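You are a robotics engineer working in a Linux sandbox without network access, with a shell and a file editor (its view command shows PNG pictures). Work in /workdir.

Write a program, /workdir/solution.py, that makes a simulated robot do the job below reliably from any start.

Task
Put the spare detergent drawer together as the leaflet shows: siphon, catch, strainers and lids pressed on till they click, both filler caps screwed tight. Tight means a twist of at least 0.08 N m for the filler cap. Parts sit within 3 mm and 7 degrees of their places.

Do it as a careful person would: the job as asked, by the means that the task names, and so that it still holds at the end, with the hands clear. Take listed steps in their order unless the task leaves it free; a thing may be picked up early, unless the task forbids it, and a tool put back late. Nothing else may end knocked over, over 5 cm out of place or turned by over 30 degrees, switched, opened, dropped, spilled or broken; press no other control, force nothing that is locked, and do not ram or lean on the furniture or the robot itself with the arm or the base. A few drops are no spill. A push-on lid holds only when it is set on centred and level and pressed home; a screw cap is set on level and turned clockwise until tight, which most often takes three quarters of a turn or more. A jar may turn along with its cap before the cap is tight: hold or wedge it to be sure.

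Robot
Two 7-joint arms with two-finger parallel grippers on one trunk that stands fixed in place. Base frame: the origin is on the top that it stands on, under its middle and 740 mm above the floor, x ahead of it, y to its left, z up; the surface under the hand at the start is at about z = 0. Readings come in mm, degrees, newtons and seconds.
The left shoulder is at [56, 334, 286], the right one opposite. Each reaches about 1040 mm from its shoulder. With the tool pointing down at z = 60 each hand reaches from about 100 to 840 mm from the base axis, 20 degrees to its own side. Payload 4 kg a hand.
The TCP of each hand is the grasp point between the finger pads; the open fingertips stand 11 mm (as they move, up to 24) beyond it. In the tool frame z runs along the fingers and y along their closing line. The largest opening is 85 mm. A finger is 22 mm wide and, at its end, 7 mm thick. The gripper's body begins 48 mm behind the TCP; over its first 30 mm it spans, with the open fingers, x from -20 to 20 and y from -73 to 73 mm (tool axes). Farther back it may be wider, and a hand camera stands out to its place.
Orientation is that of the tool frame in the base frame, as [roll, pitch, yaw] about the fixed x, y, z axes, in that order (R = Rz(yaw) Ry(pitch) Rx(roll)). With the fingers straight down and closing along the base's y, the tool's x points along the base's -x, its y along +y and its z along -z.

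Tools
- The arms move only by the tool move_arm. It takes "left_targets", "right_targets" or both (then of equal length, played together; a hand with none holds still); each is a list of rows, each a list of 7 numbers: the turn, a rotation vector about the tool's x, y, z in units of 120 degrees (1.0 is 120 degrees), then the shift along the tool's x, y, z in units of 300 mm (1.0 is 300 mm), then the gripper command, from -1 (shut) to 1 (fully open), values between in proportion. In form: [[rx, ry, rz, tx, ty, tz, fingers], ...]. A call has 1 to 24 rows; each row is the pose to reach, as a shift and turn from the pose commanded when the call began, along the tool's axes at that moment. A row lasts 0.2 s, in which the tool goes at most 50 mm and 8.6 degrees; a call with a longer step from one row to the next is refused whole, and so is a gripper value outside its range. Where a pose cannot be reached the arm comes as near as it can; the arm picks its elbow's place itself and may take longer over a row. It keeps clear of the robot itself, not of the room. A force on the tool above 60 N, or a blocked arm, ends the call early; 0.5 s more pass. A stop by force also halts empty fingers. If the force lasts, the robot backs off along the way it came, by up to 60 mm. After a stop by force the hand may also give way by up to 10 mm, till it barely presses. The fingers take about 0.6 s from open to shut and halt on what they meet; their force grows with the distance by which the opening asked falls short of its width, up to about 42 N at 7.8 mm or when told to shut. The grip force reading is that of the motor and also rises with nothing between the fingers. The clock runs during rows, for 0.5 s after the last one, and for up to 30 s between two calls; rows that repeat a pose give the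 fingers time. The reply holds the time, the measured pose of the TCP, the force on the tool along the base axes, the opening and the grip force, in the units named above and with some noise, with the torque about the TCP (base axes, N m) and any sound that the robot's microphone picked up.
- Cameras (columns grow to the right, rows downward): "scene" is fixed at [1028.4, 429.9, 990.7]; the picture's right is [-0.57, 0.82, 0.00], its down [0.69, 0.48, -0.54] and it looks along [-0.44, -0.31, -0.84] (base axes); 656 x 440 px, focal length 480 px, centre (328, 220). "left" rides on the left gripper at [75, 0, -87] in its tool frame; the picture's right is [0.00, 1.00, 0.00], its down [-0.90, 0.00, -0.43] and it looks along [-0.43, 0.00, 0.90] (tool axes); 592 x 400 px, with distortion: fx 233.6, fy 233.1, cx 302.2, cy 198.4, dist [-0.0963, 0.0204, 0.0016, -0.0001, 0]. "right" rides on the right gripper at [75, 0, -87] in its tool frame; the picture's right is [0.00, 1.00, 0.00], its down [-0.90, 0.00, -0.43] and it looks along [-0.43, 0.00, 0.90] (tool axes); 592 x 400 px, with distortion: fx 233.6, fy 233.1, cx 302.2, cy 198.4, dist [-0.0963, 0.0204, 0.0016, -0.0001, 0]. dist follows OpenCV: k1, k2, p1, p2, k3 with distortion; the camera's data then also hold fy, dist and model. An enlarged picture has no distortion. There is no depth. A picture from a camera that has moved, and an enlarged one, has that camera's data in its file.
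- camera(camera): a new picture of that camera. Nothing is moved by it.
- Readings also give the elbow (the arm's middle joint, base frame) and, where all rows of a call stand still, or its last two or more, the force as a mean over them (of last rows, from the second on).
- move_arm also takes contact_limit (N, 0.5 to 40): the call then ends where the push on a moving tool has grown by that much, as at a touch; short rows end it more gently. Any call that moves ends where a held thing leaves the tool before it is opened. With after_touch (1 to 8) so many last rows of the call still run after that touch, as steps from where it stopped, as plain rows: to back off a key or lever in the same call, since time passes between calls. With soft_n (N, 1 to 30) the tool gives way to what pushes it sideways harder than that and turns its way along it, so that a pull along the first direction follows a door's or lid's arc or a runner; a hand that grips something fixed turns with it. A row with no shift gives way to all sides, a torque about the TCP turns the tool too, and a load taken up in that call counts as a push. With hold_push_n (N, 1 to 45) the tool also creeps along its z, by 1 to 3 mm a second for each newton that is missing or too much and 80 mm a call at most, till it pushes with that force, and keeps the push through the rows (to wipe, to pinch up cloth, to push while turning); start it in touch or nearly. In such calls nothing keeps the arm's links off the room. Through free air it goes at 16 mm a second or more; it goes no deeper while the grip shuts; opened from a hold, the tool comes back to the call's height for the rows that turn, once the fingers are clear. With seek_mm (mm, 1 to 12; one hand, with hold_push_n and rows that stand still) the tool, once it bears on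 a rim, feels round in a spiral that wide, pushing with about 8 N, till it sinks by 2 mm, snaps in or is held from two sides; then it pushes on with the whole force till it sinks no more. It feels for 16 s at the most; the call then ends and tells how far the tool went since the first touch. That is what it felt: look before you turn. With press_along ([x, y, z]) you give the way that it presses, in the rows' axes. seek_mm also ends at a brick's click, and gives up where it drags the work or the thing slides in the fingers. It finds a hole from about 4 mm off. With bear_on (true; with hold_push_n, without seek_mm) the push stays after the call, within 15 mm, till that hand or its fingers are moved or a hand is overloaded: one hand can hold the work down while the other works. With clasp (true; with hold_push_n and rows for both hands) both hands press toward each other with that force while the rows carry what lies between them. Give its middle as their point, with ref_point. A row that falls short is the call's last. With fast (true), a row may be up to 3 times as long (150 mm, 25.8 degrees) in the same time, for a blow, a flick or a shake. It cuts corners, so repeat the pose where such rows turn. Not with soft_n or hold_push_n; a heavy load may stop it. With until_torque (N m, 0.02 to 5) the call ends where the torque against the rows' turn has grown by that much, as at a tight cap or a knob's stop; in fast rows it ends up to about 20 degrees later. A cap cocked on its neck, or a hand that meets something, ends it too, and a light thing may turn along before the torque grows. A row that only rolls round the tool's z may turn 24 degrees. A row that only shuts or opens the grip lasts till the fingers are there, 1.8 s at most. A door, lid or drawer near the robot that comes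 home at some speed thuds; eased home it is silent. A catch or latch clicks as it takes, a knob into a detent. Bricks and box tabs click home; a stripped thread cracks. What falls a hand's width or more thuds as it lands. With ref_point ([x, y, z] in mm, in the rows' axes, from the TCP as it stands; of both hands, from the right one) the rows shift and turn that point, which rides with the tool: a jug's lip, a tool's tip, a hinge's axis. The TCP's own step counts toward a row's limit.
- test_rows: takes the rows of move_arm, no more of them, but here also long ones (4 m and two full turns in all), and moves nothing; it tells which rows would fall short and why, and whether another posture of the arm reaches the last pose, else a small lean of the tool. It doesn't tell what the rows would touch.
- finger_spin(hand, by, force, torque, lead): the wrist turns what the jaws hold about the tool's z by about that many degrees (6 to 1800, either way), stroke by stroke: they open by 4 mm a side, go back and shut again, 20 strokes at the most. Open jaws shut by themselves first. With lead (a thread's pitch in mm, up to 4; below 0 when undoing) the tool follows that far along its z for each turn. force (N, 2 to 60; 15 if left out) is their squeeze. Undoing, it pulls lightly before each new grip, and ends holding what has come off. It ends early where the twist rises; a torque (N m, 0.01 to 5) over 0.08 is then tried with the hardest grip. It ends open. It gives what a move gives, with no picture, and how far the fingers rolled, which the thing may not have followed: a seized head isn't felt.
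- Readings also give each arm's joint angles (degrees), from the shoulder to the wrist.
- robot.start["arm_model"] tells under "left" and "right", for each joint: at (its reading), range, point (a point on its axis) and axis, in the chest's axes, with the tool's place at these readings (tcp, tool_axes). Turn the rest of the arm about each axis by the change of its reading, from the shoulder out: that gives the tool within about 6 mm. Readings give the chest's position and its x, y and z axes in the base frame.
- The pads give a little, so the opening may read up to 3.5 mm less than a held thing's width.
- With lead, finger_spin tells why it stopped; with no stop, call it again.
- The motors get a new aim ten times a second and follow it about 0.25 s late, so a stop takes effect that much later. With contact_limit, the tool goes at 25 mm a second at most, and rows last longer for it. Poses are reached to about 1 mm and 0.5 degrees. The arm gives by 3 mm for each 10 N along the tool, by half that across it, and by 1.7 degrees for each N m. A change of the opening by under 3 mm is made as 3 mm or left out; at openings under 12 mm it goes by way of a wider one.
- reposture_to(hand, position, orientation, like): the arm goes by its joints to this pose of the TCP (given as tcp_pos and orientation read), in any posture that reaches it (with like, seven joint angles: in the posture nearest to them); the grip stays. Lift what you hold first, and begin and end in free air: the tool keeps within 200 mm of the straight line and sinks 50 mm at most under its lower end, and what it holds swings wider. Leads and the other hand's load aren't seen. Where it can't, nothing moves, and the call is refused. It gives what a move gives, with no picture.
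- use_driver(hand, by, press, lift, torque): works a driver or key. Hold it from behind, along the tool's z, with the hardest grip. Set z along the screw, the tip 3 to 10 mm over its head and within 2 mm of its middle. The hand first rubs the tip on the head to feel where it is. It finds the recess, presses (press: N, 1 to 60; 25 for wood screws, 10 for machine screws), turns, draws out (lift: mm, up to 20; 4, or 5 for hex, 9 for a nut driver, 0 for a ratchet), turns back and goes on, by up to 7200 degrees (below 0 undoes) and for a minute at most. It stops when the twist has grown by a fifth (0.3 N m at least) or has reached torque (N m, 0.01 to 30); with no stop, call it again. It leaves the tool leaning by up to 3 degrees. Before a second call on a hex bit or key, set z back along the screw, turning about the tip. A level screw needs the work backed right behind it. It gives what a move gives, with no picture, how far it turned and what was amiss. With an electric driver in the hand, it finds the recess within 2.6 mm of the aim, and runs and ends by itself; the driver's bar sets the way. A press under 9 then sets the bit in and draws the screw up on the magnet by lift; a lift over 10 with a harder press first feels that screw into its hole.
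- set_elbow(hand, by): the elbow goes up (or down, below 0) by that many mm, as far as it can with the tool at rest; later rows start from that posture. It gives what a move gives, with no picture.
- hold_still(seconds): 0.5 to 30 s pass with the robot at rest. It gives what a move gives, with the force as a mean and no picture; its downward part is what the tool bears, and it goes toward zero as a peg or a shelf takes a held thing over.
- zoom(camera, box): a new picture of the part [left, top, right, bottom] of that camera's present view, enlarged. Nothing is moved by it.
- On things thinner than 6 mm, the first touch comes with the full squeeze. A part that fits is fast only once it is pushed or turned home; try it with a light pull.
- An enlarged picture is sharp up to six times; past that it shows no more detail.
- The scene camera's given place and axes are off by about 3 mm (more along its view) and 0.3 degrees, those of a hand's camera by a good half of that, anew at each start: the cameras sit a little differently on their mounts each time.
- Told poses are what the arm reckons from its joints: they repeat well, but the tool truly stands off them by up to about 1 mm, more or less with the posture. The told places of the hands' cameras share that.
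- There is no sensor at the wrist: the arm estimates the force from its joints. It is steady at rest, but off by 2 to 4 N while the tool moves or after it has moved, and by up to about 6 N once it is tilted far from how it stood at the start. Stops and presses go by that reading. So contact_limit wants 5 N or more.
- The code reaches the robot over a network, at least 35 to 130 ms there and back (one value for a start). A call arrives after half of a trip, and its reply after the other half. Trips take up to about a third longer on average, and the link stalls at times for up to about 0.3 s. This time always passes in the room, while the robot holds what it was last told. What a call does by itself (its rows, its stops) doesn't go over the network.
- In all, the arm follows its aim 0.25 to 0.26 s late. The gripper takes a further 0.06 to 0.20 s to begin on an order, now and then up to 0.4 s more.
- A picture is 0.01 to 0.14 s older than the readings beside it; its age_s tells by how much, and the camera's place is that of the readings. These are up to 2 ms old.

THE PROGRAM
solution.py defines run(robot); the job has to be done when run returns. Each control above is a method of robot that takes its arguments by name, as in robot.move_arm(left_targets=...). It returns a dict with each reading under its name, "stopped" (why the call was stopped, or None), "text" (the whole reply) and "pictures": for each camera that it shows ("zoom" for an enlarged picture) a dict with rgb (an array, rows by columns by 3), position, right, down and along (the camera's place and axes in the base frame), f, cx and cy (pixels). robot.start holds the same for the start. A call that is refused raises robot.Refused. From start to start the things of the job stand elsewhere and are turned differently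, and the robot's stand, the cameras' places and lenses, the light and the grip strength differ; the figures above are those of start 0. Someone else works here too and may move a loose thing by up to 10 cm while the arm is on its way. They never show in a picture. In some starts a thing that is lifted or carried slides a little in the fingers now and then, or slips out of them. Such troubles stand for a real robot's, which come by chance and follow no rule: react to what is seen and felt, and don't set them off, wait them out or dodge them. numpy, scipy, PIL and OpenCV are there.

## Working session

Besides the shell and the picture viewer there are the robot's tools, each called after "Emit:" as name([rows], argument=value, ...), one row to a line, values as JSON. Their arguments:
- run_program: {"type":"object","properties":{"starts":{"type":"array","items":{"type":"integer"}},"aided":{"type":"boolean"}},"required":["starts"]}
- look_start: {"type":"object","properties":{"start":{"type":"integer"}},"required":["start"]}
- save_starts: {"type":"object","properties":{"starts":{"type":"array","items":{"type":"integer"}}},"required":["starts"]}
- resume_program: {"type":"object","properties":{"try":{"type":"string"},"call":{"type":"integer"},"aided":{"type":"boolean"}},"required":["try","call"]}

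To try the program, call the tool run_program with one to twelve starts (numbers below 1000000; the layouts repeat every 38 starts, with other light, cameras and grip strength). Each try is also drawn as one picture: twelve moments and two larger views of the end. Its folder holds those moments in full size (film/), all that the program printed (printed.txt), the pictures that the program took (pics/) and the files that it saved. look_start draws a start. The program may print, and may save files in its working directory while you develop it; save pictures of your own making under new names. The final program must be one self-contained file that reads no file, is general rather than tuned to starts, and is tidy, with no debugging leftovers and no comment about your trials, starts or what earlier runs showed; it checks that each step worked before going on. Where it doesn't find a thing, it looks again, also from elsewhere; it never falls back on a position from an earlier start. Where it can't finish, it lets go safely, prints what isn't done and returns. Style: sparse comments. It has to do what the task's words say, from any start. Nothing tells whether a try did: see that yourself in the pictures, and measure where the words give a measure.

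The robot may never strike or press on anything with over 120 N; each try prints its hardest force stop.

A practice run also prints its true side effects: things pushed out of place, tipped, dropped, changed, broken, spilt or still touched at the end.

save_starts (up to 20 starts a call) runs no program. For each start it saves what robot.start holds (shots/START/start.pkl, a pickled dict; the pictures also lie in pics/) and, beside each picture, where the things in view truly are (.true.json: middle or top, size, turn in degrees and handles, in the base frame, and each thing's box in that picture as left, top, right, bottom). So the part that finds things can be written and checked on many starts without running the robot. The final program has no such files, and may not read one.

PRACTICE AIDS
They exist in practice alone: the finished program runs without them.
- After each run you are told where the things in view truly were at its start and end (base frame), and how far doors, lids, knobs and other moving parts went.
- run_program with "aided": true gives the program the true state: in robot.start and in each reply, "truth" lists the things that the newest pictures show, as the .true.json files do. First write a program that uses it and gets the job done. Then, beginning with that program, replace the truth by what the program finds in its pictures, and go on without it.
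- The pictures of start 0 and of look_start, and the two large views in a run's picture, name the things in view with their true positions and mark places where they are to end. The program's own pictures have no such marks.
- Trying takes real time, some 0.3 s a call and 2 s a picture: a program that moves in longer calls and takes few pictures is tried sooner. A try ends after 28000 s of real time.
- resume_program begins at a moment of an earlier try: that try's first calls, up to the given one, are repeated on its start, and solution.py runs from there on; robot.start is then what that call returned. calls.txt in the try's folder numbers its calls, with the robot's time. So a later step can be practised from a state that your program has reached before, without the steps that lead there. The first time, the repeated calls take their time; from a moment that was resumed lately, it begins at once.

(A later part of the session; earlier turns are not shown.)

Emit:
run_program(starts=[179,181,183,184,187,188,189,195,196,206,213,215], aided=true)

```text
start 179: the program ran to its end; ended at 1479 s after 1103 calls; force stops 0; side effects: none; picture: runs/039_start179/film.png
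truly, at the start (base frame, mm): detergent drawer tray middle [325.0, 100.0, 23.0], turned -90.0 degrees; drawer front middle [423.0, -90.0, 37.0], turned -90.0 degrees; detergent tank middle [126.0, 112.0, 30.0], turned -24.0 degrees; softener tank middle [230.0, -41.0, 30.0], turned -96.0 degrees; siphon cap middle [493.0, -230.0, 11.0], turned 113.0 degrees; release catch middle [253.0, 276.0, 9.0], turned -66.0 degrees; strainer middle [209.0, 483.0, 9.0], turned -162.0 degrees; detergent tank lid middle [395.0, 273.0, 11.0], turned -94.0 degrees; filler cap middle [376.0, 553.0, 8.0], turned 88.0 degrees; strainer middle [72.0, -104.0, 9.0], turned 32.0 degrees; softener tank lid middle [303.0, -176.0, 11.0], turned -95.0 degrees; filler cap middle [278.0, -282.0, 8.0], turned -157.0 degrees; catch block middle [428.0, 430.0, 9.0], turned -90.0 degrees; dish brush middle [648.0, 630.0, 20.0], turned -82.0 degrees; leaflet middle [628.0, 99.0, 133.0], turned -87.0 degrees
truly, at the end (base frame, mm): detergent drawer tray middle [330.0, 93.0, 23.0], turned -99.0 degrees; powder flap middle [327.0, 94.0, 36.0], turned -99.0 degrees; drawer front middle [216.0, 112.0, 38.0], turned -99.0 degrees; detergent tank middle [346.0, 147.0, 34.0], turned -99.0 degrees; softener tank middle [302.0, 41.0, 34.0], turned -100.0 degrees; siphon cap middle [400.0, 25.0, 36.0], turned 66.0 degrees; release catch middle [425.0, 78.0, 45.0], turned 81.0 degrees; strainer middle [346.0, 147.0, 32.0], turned -112.0 degrees; detergent tank lid middle [346.0, 147.0, 69.0], turned -99.0 degrees; filler cap middle [346.0, 147.0, 78.0], turned -83.0 degrees; softener tank lid middle [302.0, 41.0, 69.0], turned 80.0 degrees; filler cap middle [302.0, 41.0, 78.0], turned 36.0 degrees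; catch block middle [428.0, 430.0, 9.0], turned -90.0 degrees; leaflet middle [628.0, 99.0, 133.0], turned -87.0 degrees; dish brush middle [648.0, 630.0, 20.0], turned -82.0 degrees
++++++++++++

start 181: the program ran to its end; ended at 5381 s after 3573 calls; force stops 0; side effects: none; picture: runs/039_start181/film.png
truly, at the start (base frame, mm): detergent drawer tray middle [288.0, 268.0, 23.0], turned -87.0 degrees; powder flap middle [544.0, 557.0, 32.0], turned -159.0 degrees; drawer front middle [396.0, 66.0, 37.0], turned 74.0 degrees; detergent tank middle [356.0, 448.0, 30.0], turned -117.0 degrees; softener tank middle [113.0, 111.0, 30.0], turned 98.0 degrees; siphon cap middle [309.0, 12.0, 11.0], turned -69.0 degrees; release catch middle [426.0, 609.0, 9.0], turned 16.0 degrees; strainer middle [135.0, 613.0, 9.0], turned -136.0 degrees; detergent tank lid middle [10.0, 508.0, 11.0], turned -41.0 degrees; filler cap middle [207.0, 414.0, 8.0], turned 22.0 degrees; strainer middle [340.0, -119.0, 9.0], turned 78.0 degrees; softener tank lid middle [171.0, -158.0, 11.0], turned -169.0 degrees; filler cap middle [249.0, -149.0, 8.0], turned 52.0 degrees; catch block middle [378.0, 580.0, 9.0], turned -90.0 degrees; leaflet middle [566.0, 282.0, 133.0], turned -90.0 degrees; dish brush middle [598.0, 780.0, 20.0], turned -82.0 degrees
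truly, at the end (base frame, mm): detergent drawer tray middle [286.0, 274.0, 23.0], turned -95.0 degrees; powder flap middle [284.0, 275.0, 36.0], turned 85.0 degrees; drawer front middle [171.0, 283.0, 38.0], turned -95.0 degrees; detergent tank middle [298.0, 330.0, 34.0], turned 85.0 degrees; softener tank middle [264.0, 219.0, 34.0], turned -95.0 degrees; siphon cap middle [362.0, 212.0, 36.0], turned -20.0 degrees; release catch middle [597.0, 425.0, 12.0], turned -107.0 degrees; detergent tank lid middle [298.0, 330.0, 69.0], turned 85.0 degrees; filler cap middle [298.0, 330.0, 78.0], turned -111.0 degrees; softener tank lid middle [264.0, 219.0, 69.0], turned -95.0 degrees; filler cap middle [264.0, 219.0, 78.0], turned -100.0 degrees; leaflet middle [566.0, 282.0, 133.0], turned -90.0 degrees; catch block middle [378.0, 580.0, 9.0], turned -90.0 degrees
+F++++++++++

start 183: the program ran to its end; ended at 290 s after 250 calls; force stops 0; side effects: none; picture: runs/039_start183/film.png
truly, at the start (base frame, mm): detergent drawer tray middle [309.0, -77.0, 23.0], turned -92.0 degrees; powder flap middle [91.0, 35.0, 32.0], turned 48.0 degrees; drawer front middle [473.0, -158.0, 37.0], turned 92.0 degrees; detergent tank middle [460.0, 94.0, 30.0], turned -180.0 degrees; softener tank middle [212.0, -236.0, 30.0], turned 97.0 degrees; siphon cap middle [100.0, -227.0, 11.0], turned 114.0 degrees; release catch middle [315.0, 102.0, 9.0], turned 30.0 degrees; strainer middle [219.0, 45.0, 9.0], turned -178.0 degrees; detergent tank lid middle [169.0, 222.0, 11.0], turned 103.0 degrees; filler cap middle [414.0, 287.0, 8.0], turned 8.0 degrees; strainer middle [360.0, -223.0, 9.0], turned -99.0 degrees; softener tank lid middle [402.0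, -511.0, 11.0], turned 58.0 degrees; filler cap middle [309.0, -310.0, 8.0], turned -16.0 degrees; leaflet middle [645.0, -150.0, 133.0], turned -91.0 degrees; catch block middle [428.0, 230.0, 9.0], turned -90.0 degrees; dish brush middle [648.0, 430.0, 20.0], turned -82.0 degrees
truly, at the end (base frame, mm): detergent drawer tray middle [309.0, -77.0, 23.0], turned -92.0 degrees; powder flap middle [91.0, 35.0, 32.0], turned 48.0 degrees; drawer front middle [473.0, -158.0, 37.0], turned 92.0 degrees; detergent tank middle [460.0, 94.0, 30.0], turned -180.0 degrees; softener tank middle [212.0, -236.0, 30.0], turned 97.0 degrees; siphon cap middle [100.0, -227.0, 11.0], turned 114.0 degrees; release catch middle [315.0, 102.0, 9.0], turned 30.0 degrees; strainer middle [219.0, 45.0, 9.0], turned -178.0 degrees; detergent tank lid middle [169.0, 222.0, 11.0], turned 103.0 degrees; filler cap middle [414.0, 287.0, 8.0], turned 8.0 degrees; strainer middle [360.0, -223.0, 9.0], turned -99.0 degrees; softener tank lid middle [402.0, -511.0, 11.0], turned 58.0 degrees; filler cap middle [309.0, -310.0, 8.0], turned -16.0 degrees; catch block middle [428.0, 230.0, 9.0], turned -90.0 degrees
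CRASH

start 184: the program ran to its end; ended at 1861 s after 1434 calls; force stops 1, the hardest at 172 N; side effects: none; picture: runs/039_start184/film.png
truly, at the start (base frame, mm): detergent drawer tray middle [395.0, -156.0, 23.0], turned -37.0 degrees; powder flap middle [61.0, 114.0, 32.0], turned 74.0 degrees; drawer front middle [440.0, -561.0, 37.0], turned 81.0 degrees; detergent tank middle [242.0, -100.0, 30.0], turned -48.0 degrees; softener tank middle [455.0, -366.0, 30.0], turned -36.0 degrees; siphon cap middle [551.0, -246.0, 11.0], turned 147.0 degrees; release catch middle [110.0, -246.0, 9.0], turned 21.0 degrees; strainer middle [210.0, -274.0, 9.0], turned 120.0 degrees; detergent tank lid middle [210.0, -17.0, 11.0], turned -40.0 degrees; filler cap middle [138.0, 32.0, 8.0], turned 111.0 degrees; strainer middle [298.0, -317.0, 9.0], turned 135.0 degrees; softener tank lid middle [697.0, -419.0, 11.0], turned 74.0 degrees; filler cap middle [379.0, -467.0, 8.0], turned -109.0 degrees; leaflet middle [565.0, 16.0, 133.0], turned -46.0 degrees; catch block middle [211.0, 112.0, 9.0], turned -45.0 degrees
truly, at the end (base frame, mm): detergent drawer tray middle [402.0, -150.0, 23.0], turned -42.0 degrees; powder flap middle [400.0, -151.0, 36.0], turned -42.0 degrees; drawer front middle [325.0, -235.0, 38.0], turned -42.0 degrees; detergent tank middle [217.0, -71.0, 32.0], turned -53.0 degrees; softener tank middle [431.0, -201.0, 34.0], turned -43.0 degrees; siphon cap middle [498.0, -128.0, 36.0], turned 154.0 degrees; release catch middle [468.0, -78.0, 45.0], turned -43.0 degrees; strainer middle [210.0, -274.0, 9.0], turned 120.0 degrees; detergent tank lid middle [199.0, -3.0, 11.0], turned -39.0 degrees; filler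 cap middle [138.0, 32.0, 8.0], turned 111.0 degrees; strainer middle [431.0, -201.0, 32.0], turned 165.0 degrees; softener tank lid middle [431.0, -201.0, 69.0], turned -43.0 degrees; filler cap middle [431.0, -201.0, 78.0], turned -61.0 degrees; leaflet middle [565.0, 16.0, 133.0], turned -46.0 degrees; catch block middle [211.0, 112.0, 9.0], turned -45.0 degrees
+++F+-+-+-++

start 187: the program ran to its end; ended at 1929 s after 1402 calls; force stops 0; side effects: none; picture: runs/039_start187/film.png
truly, at the start (base frame, mm): detergent drawer tray middle [315.0, -99.0, 23.0], turned -3.0 degrees; powder flap middle [372.0, 90.0, 32.0], turned 162.0 degrees; drawer front middle [159.0, -447.0, 37.0], turned 159.0 degrees; detergent tank middle [257.0, 304.0, 30.0], turned -83.0 degrees; softener tank middle [122.0, -80.0, 30.0], turned 24.0 degrees; siphon cap middle [303.0, -546.0, 11.0], turned -173.0 degrees; release catch middle [470.0, 197.0, 9.0], turned -4.0 degrees; strainer middle [443.0, 260.0, 9.0], turned 132.0 degrees; detergent tank lid middle [205.0, 157.0, 11.0], turned 71.0 degrees; filler cap middle [445.0, 131.0, 8.0], turned 90.0 degrees; strainer middle [142.0, -258.0, 9.0], turned 85.0 degrees; softener tank lid middle [317.0, -312.0, 11.0], turned -97.0 degrees; filler cap middle [452.0, -287.0, 8.0], turned -129.0 degrees; catch block middle [378.0, 180.0, 9.0], turned -90.0 degrees; leaflet middle [604.0, -204.0, 133.0], turned -90.0 degrees; dish brush middle [598.0, 380.0, 20.0], turned -82.0 degrees
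truly, at the end (base frame, mm): detergent drawer tray middle [312.0, -97.0, 23.0], turned -9.0 degrees; powder flap middle [312.0, -99.0, 36.0], turned 171.0 degrees; drawer front middle [294.0, -211.0, 38.0], turned -9.0 degrees; detergent tank middle [258.0, -81.0, 34.0], turned -9.0 degrees; softener tank middle [365.0, -123.0, 34.0], turned -9.0 degrees; release catch middle [327.0, -1.0, 45.0], turned 171.0 degrees; strainer middle [365.0, -123.0, 32.0], turned -43.0 degrees; detergent tank lid middle [258.0, -81.0, 69.0], turned 171.0 degrees; filler cap middle [258.0, -81.0, 78.0], turned -131.0 degrees; softener tank lid middle [365.0, -123.0, 69.0], turned 170.0 degrees; filler cap middle [365.0, -123.0, 78.0], turned -177.0 degrees; leaflet middle [604.0, -204.0, 133.0], turned -90.0 degrees; catch block middle [378.0, 180.0, 9.0], turned -90.0 degrees
++++++++++++

start 188: the program ran to its end; ended at 1814 s after 1282 calls; force stops 0; side effects: none; picture: runs/039_start188/film.png
truly, at the start (base frame, mm): detergent drawer tray middle [414.0, 278.0, 23.0], turned -137.0 degrees; powder flap middle [286.0, 399.0, 32.0], turned 70.0 degrees; drawer front middle [182.0, -83.0, 37.0], turned 107.0 degrees; detergent tank middle [615.0, 464.0, 30.0], turned 141.0 degrees; softener tank middle [207.0, 169.0, 30.0], turned -45.0 degrees; siphon cap middle [189.0, 380.0, 11.0], turned 31.0 degrees; release catch middle [553.0, 325.0, 9.0], turned -98.0 degrees; strainer middle [689.0, 286.0, 9.0], turned 97.0 degrees; detergent tank lid middle [431.0, 595.0, 11.0], turned -127.0 degrees; filler cap middle [424.0, 464.0, 8.0], turned -179.0 degrees; strainer middle [172.0, 291.0, 9.0], turned 59.0 degrees; softener tank lid middle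 [244.0, 40.0, 11.0], turned 52.0 degrees; filler cap middle [43.0, 196.0, 8.0], turned 145.0 degrees; leaflet middle [588.0, 20.0, 133.0], turned -138.0 degrees; catch block middle [677.0, 426.0, 9.0], turned -135.0 degrees
truly, at the end (base frame, mm): detergent drawer tray middle [412.0, 270.0, 23.0], turned -149.0 degrees; powder flap middle [410.0, 272.0, 36.0], turned -149.0 degrees; drawer front middle [353.0, 369.0, 38.0], turned -149.0 degrees; detergent tank middle [464.0, 292.0, 34.0], turned -150.0 degrees; softener tank middle [354.0, 257.0, 34.0], turned 30.0 degrees; siphon cap middle [404.0, 172.0, 36.0], turned 76.0 degrees; release catch middle [461.0, 186.0, 45.0], turned -149.0 degrees; strainer middle [464.0, 292.0, 32.0], turned 77.0 degrees; detergent tank lid middle [464.0, 292.0, 69.0], turned -150.0 degrees; filler cap middle [464.0, 292.0, 78.0], turned 31.0 degrees; strainer middle [354.0, 257.0, 32.0], turned -105.0 degrees; softener tank lid middle [354.0, 257.0, 69.0], turned -150.0 degrees; filler cap middle [354.0, 257.0, 78.0], turned -41.0 degrees; catch block middle [677.0, 426.0, 9.0], turned -135.0 degrees; leaflet middle [588.0, 20.0, 133.0], turned -138.0 degrees
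++++++++++++

start 189: the program ran to its end; ended at 1788 s after 1240 calls; force stops 0; side effects: none; picture: runs/039_start189/film.png
truly, at the start (base frame, mm): detergent drawer tray middle [345.0, 191.0, 23.0], turned 90.0 degrees; powder flap middle [96.0, 212.0, 32.0], turned -163.0 degrees; drawer front middle [266.0, -70.0, 37.0], turned 18.0 degrees; detergent tank middle [327.0, 372.0, 30.0], turned -89.0 degrees; softener tank middle [18.0, -196.0, 30.0], turned -161.0 degrees; siphon cap middle [73.0, 86.0, 11.0], turned 126.0 degrees; release catch middle [379.0, 602.0, 9.0], turned -147.0 degrees; strainer middle [228.0, 443.0, 9.0], turned -77.0 degrees; detergent tank lid middle [98.0, 502.0, 11.0], turned -8.0 degrees; filler cap middle [184.0, 245.0, 8.0], turned -84.0 degrees; strainer middle [191.0, -153.0, 9.0], turned 3.0 degrees; softener tank lid middle [377.0, -208.0, 11.0], turned 154.0 degrees; filler cap middle [186.0, 50.0, 8.0], turned -5.0 degrees; leaflet middle [591.0, 143.0, 133.0], turned -89.0 degrees; catch block middle [378.0, 480.0, 9.0], turned -90.0 degrees; dish brush middle [598.0, 680.0, 20.0], turned -82.0 degrees
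truly, at the end (base frame, mm): detergent drawer tray middle [346.0, 193.0, 23.0], turned 85.0 degrees; powder flap middle [348.0, 193.0, 36.0], turned 85.0 degrees; drawer front middle [461.0, 184.0, 38.0], turned 85.0 degrees; detergent tank middle [334.0, 138.0, 34.0], turned 85.0 degrees; softener tank middle [369.0, 248.0, 34.0], turned 85.0 degrees; siphon cap middle [271.0, 256.0, 36.0], turned 54.0 degrees; release catch middle [249.0, 201.0, 45.0], turned 86.0 degrees; strainer middle [369.0, 248.0, 32.0], turned -99.0 degrees; detergent tank lid middle [334.0, 138.0, 69.0], turned -95.0 degrees; filler cap middle [369.0, 248.0, 78.0], turned 123.0 degrees; softener tank lid middle [369.0, 248.0, 69.0], turned -95.0 degrees; filler cap middle [334.0, 138.0, 78.0], turned 17.0 degrees; leaflet middle [591.0, 143.0, 133.0], turned -89.0 degrees; catch block middle [378.0, 480.0, 9.0], turned -90.0 degrees
++++++++++++

start 195: the program ran to its end; ended at 2011 s after 1432 calls; force stops 0; side effects: none; picture: runs/039_start195/film.png
truly, at the start (base frame, mm): detergent drawer tray middle [385.0, -205.0, 23.0], turned 124.0 degrees; powder flap middle [388.0, 20.0, 32.0], turned -122.0 degrees; drawer front middle [439.0, -464.0, 37.0], turned 47.0 degrees; detergent tank middle [79.0, -154.0, 30.0], turned -136.0 degrees; softener tank middle [562.0, -318.0, 30.0], turned 26.0 degrees; siphon cap middle [738.0, -456.0, 11.0], turned -165.0 degrees; release catch middle [333.0, -30.0, 9.0], turned -141.0 degrees; detergent tank lid middle [233.0, -8.0, 11.0], turned -38.0 degrees; filler cap middle [91.0, -9.0, 8.0], turned 113.0 degrees; strainer middle [512.0, -496.0, 9.0], turned 57.0 degrees; softener tank lid middle [281.0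, -431.0, 11.0], turned 32.0 degrees; filler cap middle [585.0, -463.0, 8.0], turned -9.0 degrees; leaflet middle [666.0, -59.0, 133.0], turned -39.0 degrees
truly, at the end (base frame, mm): detergent drawer tray middle [389.0, -207.0, 23.0], turned 123.0 degrees; powder flap middle [390.0, -206.0, 36.0], turned 123.0 degrees; drawer front middle [486.0, -145.0, 38.0], turned 123.0 degrees; detergent tank middle [413.0, -258.0, 34.0], turned 123.0 degrees; softener tank middle [373.0, -150.0, 34.0], turned -57.0 degrees; siphon cap middle [291.0, -203.0, 36.0], turned -73.0 degrees; release catch middle [307.0, -260.0, 45.0], turned 123.0 degrees; detergent tank lid middle [413.0, -258.0, 69.0], turned 123.0 degrees; filler cap middle [373.0, -150.0, 78.0], turned -46.0 degrees; strainer middle [413.0, -258.0, 32.0], turned -158.0 degrees; softener tank lid middle [373.0, -150.0, 69.0], turned 123.0 degrees; filler cap middle [413.0, -258.0, 78.0], turned 25.0 degrees; leaflet middle [666.0, -59.0, 133.0], turned -39.0 degrees; catch block middle [211.0, 112.0, 9.0], turned -45.0 degrees
++++++++++++

start 196: the program ran to its end; ended at 2233 s after 1591 calls; force stops 0; side effects: none; picture: runs/039_start196/film.png
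truly, at the start (base frame, mm): detergent drawer tray middle [291.0, -128.0, 23.0], turned -84.0 degrees; powder flap middle [228.0, 283.0, 32.0], turned 46.0 degrees; drawer front middle [386.0, -348.0, 37.0], turned -78.0 degrees; detergent tank middle [354.0, 67.0, 30.0], turned 64.0 degrees; softener tank middle [106.0, -585.0, 30.0], turned 131.0 degrees; siphon cap middle [285.0, -553.0, 11.0], turned -134.0 degrees; release catch middle [407.0, 299.0, 9.0], turned 39.0 degrees; strainer middle [94.0, -144.0, 9.0], turned -11.0 degrees; detergent tank lid middle [101.0, 153.0, 11.0], turned 128.0 degrees; filler cap middle [449.0, 240.0, 8.0], turned -99.0 degrees; strainer middle [484.0, -186.0, 9.0], turned -110.0 degrees; softener tank lid middle [181.0, -435.0, 11.0], turned 59.0 degrees; filler cap middle [376.0, -484.0, 8.0], turned 55.0 degrees; leaflet middle [614.0, -83.0, 133.0], turned -89.0 degrees; catch block middle [378.0, 180.0, 9.0], turned -90.0 degrees; dish brush middle [598.0, 380.0, 20.0], turned -82.0 degrees
truly, at the end (base frame, mm): detergent drawer tray middle [298.0, -126.0, 23.0], turned -98.0 degrees; powder flap middle [159.0, 40.0, 9.0], turned 60.0 degrees; drawer front middle [183.0, -110.0, 38.0], turned -98.0 degrees; detergent tank middle [312.0, -71.0, 34.0], turned 82.0 degrees; softener tank middle [272.0, -179.0, 34.0], turned -98.0 degrees; siphon cap middle [369.0, -192.0, 36.0], turned 153.0 degrees; release catch middle [394.0, -138.0, 45.0], turned 82.0 degrees; detergent tank lid middle [312.0, -71.0, 69.0], turned -98.0 degrees; filler cap middle [312.0, -71.0, 78.0], turned 103.0 degrees; strainer middle [312.0, -71.0, 32.0], turned -29.0 degrees; softener tank lid middle [272.0, -179.0, 69.0], turned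 82.0 degrees; filler cap middle [272.0, -179.0, 78.0], turned 128.0 degrees; leaflet middle [614.0, -83.0, 133.0], turned -89.0 degrees; catch block middle [388.0, 192.0, 9.0], turned -99.0 degrees
F+++++++++++

start 206: the program ran to its end; ended at 4999 s after 3564 calls; force stops 6, the hardest at 87 N; side effects: none; picture: runs/039_start206/film.png
truly, at the start (base frame, mm): detergent drawer tray middle [296.0, -173.0, 23.0], turned -87.0 degrees; powder flap middle [261.0, 140.0, 32.0], turned -27.0 degrees; drawer front middle [397.0, -555.0, 37.0], turned 13.0 degrees; detergent tank middle [316.0, -33.0, 30.0], turned 92.0 degrees; softener tank middle [326.0, -352.0, 30.0], turned -32.0 degrees; siphon cap middle [277.0, -472.0, 11.0], turned -137.0 degrees; release catch middle [629.0, 53.0, 9.0], turned 140.0 degrees; strainer middle [61.0, -177.0, 9.0], turned 87.0 degrees; detergent tank lid middle [352.0, 51.0, 11.0], turned -87.0 degrees; filler cap middle [220.0, 208.0, 8.0], turned 102.0 degrees; strainer middle [219.0, -402.0, 9.0], turned 32.0 degrees; softener tank lid middle [78.0, -484.0, 11.0], turned -174.0 degrees; filler cap middle [444.0, -355.0, 8.0], turned 129.0 degrees; leaflet middle [600.0, -253.0, 133.0], turned -86.0 degrees; catch block middle [428.0, 130.0, 9.0], turned -90.0 degrees; dish brush middle [648.0, 330.0, 20.0], turned -82.0 degrees
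truly, at the end (base frame, mm): detergent drawer tray middle [296.0, -175.0, 23.0], turned -109.0 degrees; powder flap middle [294.0, -175.0, 36.0], turned 71.0 degrees; drawer front middle [187.0, -138.0, 38.0], turned -109.0 degrees; detergent tank middle [322.0, -124.0, 34.0], turned -109.0 degrees; softener tank middle [261.0, -222.0, 34.0], turned 71.0 degrees; release catch middle [587.0, -96.0, 12.0], turned 62.0 degrees; detergent tank lid middle [322.0, -124.0, 69.0], turned 71.0 degrees; filler cap middle [322.0, -124.0, 78.0], turned -108.0 degrees; softener tank lid middle [261.0, -222.0, 69.0], turned -109.0 degrees; filler cap middle [261.0, -222.0, 78.0], turned 47.0 degrees; catch block middle [428.0, 130.0, 9.0], turned -90.0 degrees; leaflet middle [600.0, -253.0, 133.0], turned -86.0 degrees
+F++++++++++

start 213: the program ran to its end; ended at 1870 s after 1327 calls; force stops 0; side effects: none; picture: runs/039_start213/film.png
truly, at the start (base frame, mm): detergent drawer tray middle [339.0, 96.0, 23.0], turned -86.0 degrees; powder flap middle [308.0, 469.0, 32.0], turned 105.0 degrees; drawer front middle [426.0, -153.0, 37.0], turned -92.0 degrees; detergent tank middle [294.0, 267.0, 30.0], turned -88.0 degrees; softener tank middle [313.0, -38.0, 30.0], turned -92.0 degrees; siphon cap middle [130.0, 106.0, 11.0], turned -136.0 degrees; release catch middle [361.0, 539.0, 9.0], turned 103.0 degrees; strainer middle [501.0, 151.0, 9.0], turned -92.0 degrees; detergent tank lid middle [365.0, 353.0, 11.0], turned -93.0 degrees; filler cap middle [439.0, 254.0, 8.0], turned -130.0 degrees; strainer middle [151.0, -83.0, 9.0], turned 173.0 degrees; softener tank lid middle [232.0, -230.0, 11.0], turned 164.0 degrees; filler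 cap middle [328.0, -129.0, 8.0], turned -131.0 degrees; catch block middle [428.0, 430.0, 9.0], turned -90.0 degrees; dish brush middle [648.0, 630.0, 20.0], turned -82.0 degrees; leaflet middle [644.0, 20.0, 133.0], turned -95.0 degrees
truly, at the end (base frame, mm): detergent drawer tray middle [335.0, 103.0, 23.0], turned -89.0 degrees; powder flap middle [333.0, 103.0, 36.0], turned 91.0 degrees; drawer front middle [220.0, 102.0, 38.0], turned -89.0 degrees; detergent tank middle [342.0, 159.0, 34.0], turned -90.0 degrees; softener tank middle [318.0, 46.0, 34.0], turned -90.0 degrees; siphon cap middle [416.0, 47.0, 36.0], turned 151.0 degrees; release catch middle [432.0, 103.0, 45.0], turned 91.0 degrees; strainer middle [342.0, 159.0, 32.0], turned 84.0 degrees; detergent tank lid middle [342.0, 159.0, 69.0], turned -90.0 degrees; filler cap middle [342.0, 159.0, 78.0], turned 132.0 degrees; softener tank lid middle [318.0, 46.0, 69.0], turned -90.0 degrees; filler cap middle [318.0, 46.0, 78.0], turned -106.0 degrees; catch block middle [428.0, 430.0, 9.0], turned -90.0 degrees; leaflet middle [644.0, 20.0, 133.0], turned -95.0 degrees
++++++++++++

start 215: the program ran to its end; ended at 2471 s after 2177 calls; force stops 0; side effects: none; picture: runs/039_start215/film.png
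truly, at the start (base frame, mm): detergent drawer tray middle [325.0, 0.0, 23.0], turned -90.0 degrees; powder flap middle [337.0, 378.0, 32.0], turned 4.0 degrees; drawer front middle [435.0, -226.0, 37.0], turned 16.0 degrees; detergent tank middle [304.0, 150.0, 30.0], turned -90.0 degrees; softener tank middle [422.0, -441.0, 30.0], turned -74.0 degrees; siphon cap middle [267.0, -229.0, 11.0], turned 138.0 degrees; release catch middle [394.0, 275.0, 9.0], turned 69.0 degrees; strainer middle [469.0, 132.0, 9.0], turned 80.0 degrees; detergent tank lid middle [255.0, 278.0, 11.0], turned -83.0 degrees; filler cap middle [120.0, 1.0, 8.0], turned -14.0 degrees; strainer middle [459.0, -133.0, 9.0], turned 69.0 degrees; softener tank lid middle [248.0, -133.0, 11.0], turned 95.0 degrees; filler cap middle [510.0, -331.0, 8.0], turned -170.0 degrees; leaflet middle [615.0, 80.0, 133.0], turned -89.0 degrees; catch block middle [428.0, 330.0, 9.0], turned -90.0 degrees
truly, at the end (base frame, mm): detergent drawer tray middle [333.0, -76.0, 23.0], turned -82.0 degrees; powder flap middle [331.0, -76.0, 36.0], turned -82.0 degrees; drawer front middle [219.0, -93.0, 38.0], turned -82.0 degrees; detergent tank middle [327.0, 93.0, 25.0], turned 110.0 degrees; softener tank middle [192.0, 145.0, 58.0], turned 51.0 degrees; siphon cap middle [420.0, -119.0, 36.0], turned -155.0 degrees; release catch middle [429.0, -61.0, 45.0], turned -81.0 degrees; strainer middle [469.0, 132.0, 9.0], turned 80.0 degrees; detergent tank lid middle [255.0, 278.0, 11.0], turned -83.0 degrees; filler cap middle [120.0, 1.0, 8.0], turned -14.0 degrees; strainer middle [524.0, -151.0, 9.0], turned -78.0 degrees; softener tank lid middle [269.0, -251.0, 11.0], turned 112.0 degrees;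 filler cap middle [510.0, -331.0, 8.0], turned -170.0 degrees; leaflet middle [615.0, 80.0, 133.0], turned -89.0 degrees
+++FF------+
```

```bash
cd /workdir; python3 dev/fails.py 039; tail -14 runs/039_start183/log.txt | cut -c1-150; tail -8 /tmp/f27/log.txt 2>/dev/null | cut -c1-150 || tail -8 /tmp/f27; ./lg 039_start184 170 | grep -B8 -A4 "172\b.*N\|force on the tool" | grep -v "cont=\|hold=" | head -40
```

```text
181 [219]  release catc ([597,425,12],90,[3,21]) {'not found: release catch': 5, 'neither hand can get at release catch': 2, 'release catch is no longer where it was': 2}
184 [349]  detergent ta ([217,-71,32],72,[-1,65]) {'detergent tank does not get to its place': 1}
196 [98]  powder flap  ([158,40,109],95,[95,123]) {'powder flap does not get to its place': 1}
206 [496]  release catc None {'left hand did not arrive: stopped (left hand): force on to': 6, 'not found: release catch': 4, 'left hand did not arrive: out of reach': 4}
215 [349]  detergent ta ([332,-20,75],0,[45,105]) {'fingers closed to 3 mm on detergent tank': 2, 'right hand has no free way': 1, 'detergent tank does not get to its place': 1}
215 [1926]  softener tan ([318,-88,128],1,[97,160]) {'left hand did not arrive: stopped in row 4 (left hand): fo': 9, 'softener tank is other way round': 1, 'left hand did not arrive: stopped in row 3 (left hand): fo': 1}
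 284.1    scan left
 284.1   TROUBLE not found: powder flap, strainer of the softener tank
 284.1 (self,*a,**k)
                                                                                                                                                      
  File "solution.py", line 1700, in survey
    views = self.search([self.tray] + self.parts, centre, 450, (330, 440), views)
  File "solution.py", line 2234, in g
    log(f'#{_CALLS[0]}',name,*[x.name for x in a if hasattr(x,'name')],*[f'cost {x.cost:.0f} {x.take.hand.name}' for x in a if isinstance(x,Leg)]); re
                                                                                                                                                      
  File "solution.py", line 1677, in search
    raise Trouble('not found: ' + ', '.join(thing.name for thing in wanted if not thing.known))
<run_path>.Trouble: not found: powder flap, strainer of the softener tank

 284.1 cpu 171.168788256
    own, other = (hollowness(thing.kind, T, views[0], self.room.screens([thing]))
                  ~~~~~~~~~~^^^^^^^^^^^^^^^^^^^^^^^^^^^^^^^^^^^^^^^^^^^^^^^^^^^^^
  File "/tmp/all.py", line 1418, in hollowness
    pairs = pairs[view.sees(pairs[:, 0], others) & view.sees(pairs[:, 1], others)
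                  ^^^^^^^^^
AttributeError: 'NoneType' object has no attribute 'sees'

  83.2 cpu 7.496231718
 2.4 #60 search
 33.6 scan left powder flap:0.56 release cat:0.81 filler cap :0.52
 33.6 fit1 ends tray s=0.60 n=7.77 d=[-0.5 1.3 0 ] r=[0 0 0]
 33.6 fit2 ends tray s=0.52 n=7.83 d=[-0.4 1.3 0 ] r=[0 0 0.1]
 33.6 fit3 ends s=0.80 n=1.54 d=[-0.1 0.1 0 ] r=[0 0 0]
 33.6 fit4 ends s=0.32 n=1.50 d=[-0.1 -0.1 0 ] r=[0 0 0]
 33.6 #69 take powder flap cost 3 right
 33.6 #69 make_way left
 42.6 #70 reposture_to stopped (left hand): the force on the tool passed its limit at 172 N (the readings are from after the stop); t {'the left forearm leant on somethin
 42.6 TROUBLE the left hand did not arrive: stopped (left hand): the force on the tool passed its limit at 172 N (the readings are from after the stop); the commanded pos
 42.6 #70 recover powder flap
 42.6 #70 take powder flap cost 3 right
 47.2 #71 reposture_to {'the left forearm leant on something, up to 5 N': '', trunk or arm so far': '77 N'}
 51.3 #72 reposture_to {, trunk or arm so far': '77 N'}
--
1165.4 #957 move_arm {, trunk or arm so far': '77 N'}
1167.2 #958 move_arm {, trunk or arm so far': '77 N'}
1168.1 #959 move_arm {, trunk or arm so far': '77 N'}
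1168.9 #960 move_arm {, trunk or arm so far': '77 N'}
1170.7 #961 move_arm {, trunk or arm so far': '77 N'}
1171.5 #962 move_arm {, trunk or arm so far': '77 N'}
1172.3 #963 move_arm {, trunk or arm so far': '77 N'}
1173.9 #964 move_arm {, trunk or arm so far': '77 N'}
1174.8 #965 move_arm {, trunk or arm so far': '77 N'}
1175.6 #966 move_arm {, trunk or arm so far': '77 N'}
```

```bash
cd /workdir && grep -n "#70 repos" runs/039_start184/log.txt | cut -c1-400; ./lg 039_start184 150 | head -12; cat src/d_arm.py; cat > t30.py <<'EOF'
exec(open('/workdir/dev/off.py').read())
job=state('runs/039_start184/state0069.pkl'); L,R=job.hands; print(L.q,L.T[:3,3],R.T[:3,3],job.leaflet.T[:3,3],job.leaflet.T[:3,1])
j2=state('runs/039_start184/state0070.pkl'); print('after',j2.hands[0].q,j2.hands[0].T[:3,3],j2.hands[0].missed)
def sw(self,goal,*a):
    path=self.q+np.linspace(0,1,9)[:,None]*(goal-self.q); b=self.body(path); P=self.arm.forward(path)
    print(self.name,'goal',goal); 
    for k in range(9): print('  tcp',P[2][k,:3,3].round(),'elbow',P[0][k,3].round(),'wrist',P[0][k,5].round(),'wall %.0f %.0f'%(job.room.wall_gap(b)[k],job.room.wall_gap(b,False)[k]),'tall %.0f'%b.gap(job.room.tall(),99.)[k])
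    raise SystemExit
Hand.swing=sw
job.take(job.parts[0],Planner(job.room,job.parts[0]).next_leg())
EOF
python3 t30.py
```

```text
12:  42.6   #70 reposture_to stopped (left hand): the force on the tool passed its limit at 172 N (the readings are from after the stop); t {'the left forearm leant on something, up to 88 N': '', 'hardest press of base, trunk or arm so far': '77 N'}
 0.0 #0 survey
 2.4 scan left block:0.83 siphon cap:0.82 detergent t:0.42 softener ta:0.72 strainer of:0.46 strainer of:0.39 detergent l:0.67 softener li:0.60 filler
 2.4 scan right filler cap :0.90 strainer of:+0.50 d=[ 0.8 -1.6 0 ] a=0 filler cap :LOST
 2.4 #60 search
 33.6 scan left powder flap:0.56 release cat:0.81 filler cap :0.52
 33.6 fit1 ends tray s=0.60 n=7.77 d=[-0.5 1.3 0 ] r=[0 0 0]
 33.6 fit2 ends tray s=0.52 n=7.83 d=[-0.4 1.3 0 ] r=[0 0 0.1]
 33.6 fit3 ends s=0.80 n=1.54 d=[-0.1 0.1 0 ] r=[0 0 0]
 33.6 fit4 ends s=0.32 n=1.50 d=[-0.1 -0.1 0 ] r=[0 0 0]
 33.6 #69 take powder flap cost 3 right
 33.6 #69 make_way left
 42.6 #70 reposture_to stopped (left hand): the force on the tool passed its limit at 172 N (the readings are from after the stop); t {'the left forea


# ---------------------------------------------------------------- arm kinematics

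def spin(axis, radians):
    return Rotation.from_rotvec(np.asarray(radians)[..., None] * axis).as_matrix()


def wrap(degrees):
    return (degrees + 180) % 360 - 180


class Arm:
    """Batch kinematics of one arm, from the model that the robot gives."""

    def __init__(self, model, chest):
        points, axes = apply(chest, model['point']), unit(np.array(model['axis']) @ chest[:3, :3].T)
        tool = chest @ pose(Rotation.from_matrix(np.array(model['tool_axes']).T).as_matrix(), model['tcp'])
        for j, reading in enumerate(model['at']):
            undo = twisted(np.eye(4), np.r_[0, 0, 0, -np.radians(reading) * axes[j]], points[j])
            points[j + 1:], axes[j + 1:] = apply(undo, points[j + 1:]), axes[j + 1:] @ undo[:3, :3].T
            tool = undo @ tool
        self.points, self.axes, self.tool = points, axes, tool
        self.limits = np.array(model['range'], float)
        self.shoulder = np.r_[points[0, :2], points[1, 2]]
        self.upper, self.fore, self.hand = np.diff([points[1, 2], points[3, 2], points[5, 2], tool[2, 3]])
        self.sense = np.sign(axes.sum(1))

    def forward(self, q):
        """Joint points, joint axes and tool poses for rows of joint angles."""
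        q = np.radians(np.atleast_2d(q))
        R, p = np.tile(np.eye(3), (len(q), 1, 1)), np.zeros((len(q), 3))
        points, axes = [], []
        for j in range(7):
            points.append(R @ self.points[j] + p)
            axes.append(R @ self.axes[j])
            R = R @ spin(self.axes[j], q[:, j])
            p = points[-1] - R @ self.points[j]
        T = np.tile(np.eye(4), (len(q), 1, 1))
        T[:, :3, :3], T[:, :3, 3] = R @ self.tool[:3, :3], R @ self.tool[:3, 3] + p
        return np.stack(points, 1), np.stack(axes, 1), T

    def follow(self, q, T, rounds=4):
        """Joint angles near q that reach the poses T, and whether they do."""
        q = np.array(np.atleast_2d(q), float)
        for k in range(rounds + 1):
            points, axes, now = self.forward(q)
            swing = Rotation.from_matrix(T[..., :3, :3] @ np.swapaxes(now[:, :3, :3], 1, 2)).as_rotvec()
            error = np.c_[(T[..., :3, 3] - now[:, :3, 3]) / 400, swing]
            if k < rounds:
                J = np.concatenate([np.cross(axes, now[:, None, :3, 3] - points) / 400, axes], 2)
                pull = np.linalg.solve(np.swapaxes(J, 1, 2) @ J + 1e-4 * np.eye(6), error[..., None])
                q += np.clip(np.degrees((J @ pull)[..., 0]), -20, 20)
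        return q, np.abs(error).max(1) < 0.003

    def postures(self, T, swivel):
        """Elbow-up joint angles for tool poses, the elbow swung aside by swivel degrees."""
        reach = T[:, :3, 3] - self.hand * T[:, :3, 2] - self.shoulder
        d = np.clip(np.linalg.norm(reach, axis=1), self.upper - self.fore + 1, self.upper + self.fore - 1)
        u = unit(reach)
        up = unit(Z - u * u[:, 2:])
        swivel = np.radians(swivel)[:, None]
        side = np.cos(swivel) * up + np.sin(swivel) * np.cross(u, up)
        lift = np.arccos((self.upper ** 2 + d * d - self.fore ** 2) / (2 * self.upper * d))[:, None]
        bend = np.arccos((d * d - self.upper ** 2 - self.fore ** 2) / (2 * self.upper * self.fore))
        z, x = np.cos(lift) * u + np.sin(lift) * side, np.sin(lift) * u - np.cos(lift) * side
        upper = np.stack([x, np.cross(z, x), z], 2)
        wrist = np.swapaxes(upper @ spin(Y, bend), 1, 2) @ T[:, :3, :3] @ self.tool[:3, :3].T

        def euler(R):
            return np.c_[np.arctan2(R[:, 1, 2], R[:, 0, 2]), np.arccos(np.clip(R[:, 2, 2], -1, 1)),
                         np.arctan2(R[:, 2, 1], -R[:, 2, 0])]

        return wrap(np.degrees(np.c_[euler(upper), bend, euler(wrist)]) * self.sense)

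    def links(self, q):
        """Balls round the arm's links, and the tool poses."""
        points, _, T = self.forward(q)
        shoulder, elbow, wrist = points[:, 1], points[:, 3], points[:, 5]
        centres = ([shoulder + t * (elbow - shoulder) for t in np.linspace(0.35, 1, 6)]
                   + [elbow + t * (wrist - elbow) for t in np.linspace(1 / 6, 1, 6)]
                   + [wrist + d * T[:, :3, 2] for d in (45, 90)])
        return balls(np.stack(centres, 1), [62] * 6 + [54] * 6 + [48] * 2), T

    def room(self, q):
        """Degrees left to the nearest joint limit."""
        return np.minimum(q - self.limits[:, 0], self.limits[:, 1] - q).min(-1)
[ 49.8  19.3   1.8  72.8  -5.  105.4 138.7] [280.2  43.5 377.2] [ 404.  -494.7  420.1] [567.2  17.9   0. ] [ 0.7  0.7 -0. ]
after [ 35.2  -0.9   7.8  51.4  -3.4  85.6 138.7] [452.2 104.9 683.9] [array([[ -0.7,  -0. ,   0.7, 452. ],
       [ -0.4,   0.8,  -0.4, 136.9],
       [ -0.6,  -0.6,  -0.6, 754.7],
       [  0. ,   0. ,   0. ,   1. ]])]
#70 take powder flap cost 3 right
#70 make_way left
left goal [ 25.2  -4.9   0.9  48.9  -2.8  80.8 138.7]
  tcp [280.  43. 377.] elbow [154. 227. 683.] wrist [359. -11. 671.] wall 70 62 tall 15
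  tcp [314.  37. 406.] elbow [145. 248. 690.] wrist [362.  21. 711.] wall 64 57 tall 15
  tcp [347.  36. 441.] elbow [134. 268. 695.] wrist [359.  55. 750.] wall 60 52 tall 15
  tcp [378.  40. 482.] elbow [120. 286. 700.] wrist [351.  90. 786.] wall 56 49 tall 15
  tcp [405.  50. 528.] elbow [105. 302. 703.] wrist [337. 125. 821.] wall 54 46 tall 15
  tcp [428.  65. 580.] elbow [ 89. 317. 706.] wrist [317. 160. 853.] wall 52 43 tall 15
  tcp [444.  85. 635.] elbow [ 70. 330. 707.] wrist [292. 194. 882.] wall 50 40 tall 15
  tcp [453. 109. 694.] elbow [ 51. 341. 706.] wrist [262. 226. 908.] wall 50 30 tall 15
  tcp [452. 137. 755.] elbow [ 30. 350. 705.] wrist [227. 255. 931.] wall 41 9 tall 15
```

View /workdir/runs/039_start184/pics/000_scene.png

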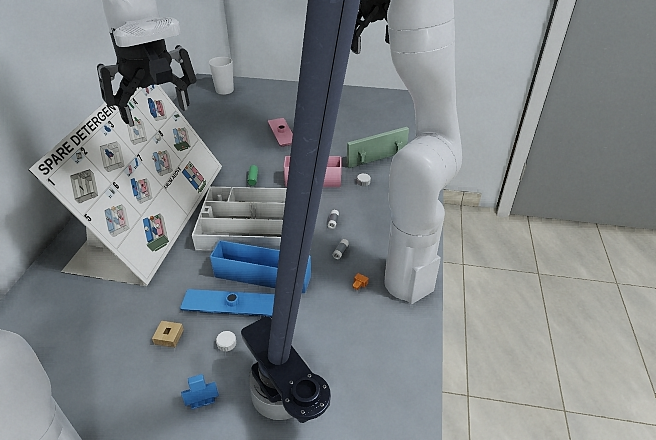

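```bash
cd /workdir && wc -l src/*.py && ls runs | tail -15 && ls runs/039_start184 | head -30 && ls runs/039_start184/film && cat t30.py
```

```text
   235 src/a_geometry.py
   295 src/b_parts.py
   189 src/c_vision.py
    87 src/d_arm.py
   156 src/e_hand.py
   330 src/f_plan.py
   131 src/g_search.py
   347 src/h_sight.py
   378 src/i_job.py
  2148 total
037_start177
037_start178
038_start162
039_start179
039_start181
039_start183
039_start184
039_start187
039_start188
039_start189
039_start195
039_start196
039_start206
039_start213
039_start215
calls.txt
film
film.png
fit001.jpg
fit002.jpg
fit003.jpg
fit004.jpg
fit005.jpg
fit006.jpg
fit007.jpg
fit008.jpg
fit009.jpg
fit010.jpg
fit011.jpg
fit012.jpg
fit013.jpg
fit014.jpg
fit015.jpg
fit016.jpg
fit017.jpg
fit018.jpg
fit019.jpg
fit020.jpg
fit021.jpg
fit022.jpg
fit023.jpg
fit024.jpg
fit025.jpg
fit026.jpg
fit027.jpg
00_0s.png
01_58s.png
02_114s.png
03_186s.png
04_294s.png
05_468s.png
06_648s.png
07_845s.png
08_1041s.png
09_1280s.png
10_1573s.png
11_1861s.png
exec(open('/workdir/dev/off.py').read())
job=state('runs/039_start184/state0069.pkl'); L,R=job.hands; print(L.q,L.T[:3,3],R.T[:3,3],job.leaflet.T[:3,3],job.leaflet.T[:3,1])
j2=state('runs/039_start184/state0070.pkl'); print('after',j2.hands[0].q,j2.hands[0].T[:3,3],j2.hands[0].missed)
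def sw(self,goal,*a):
    path=self.q+np.linspace(0,1,9)[:,None]*(goal-self.q); b=self.body(path); P=self.arm.forward(path)
    print(self.name,'goal',goal); 
    for k in range(9): print('  tcp',P[2][k,:3,3].round(),'elbow',P[0][k,3].round(),'wrist',P[0][k,5].round(),'wall %.0f %.0f'%(job.room.wall_gap(b)[k],job.room.wall_gap(b,False)[k]),'tall %.0f'%b.gap(job.room.tall(),99.)[k])
    raise SystemExit
Hand.swing=sw
job.take(job.parts[0],Planner(job.room,job.parts[0]).next_leg())
```

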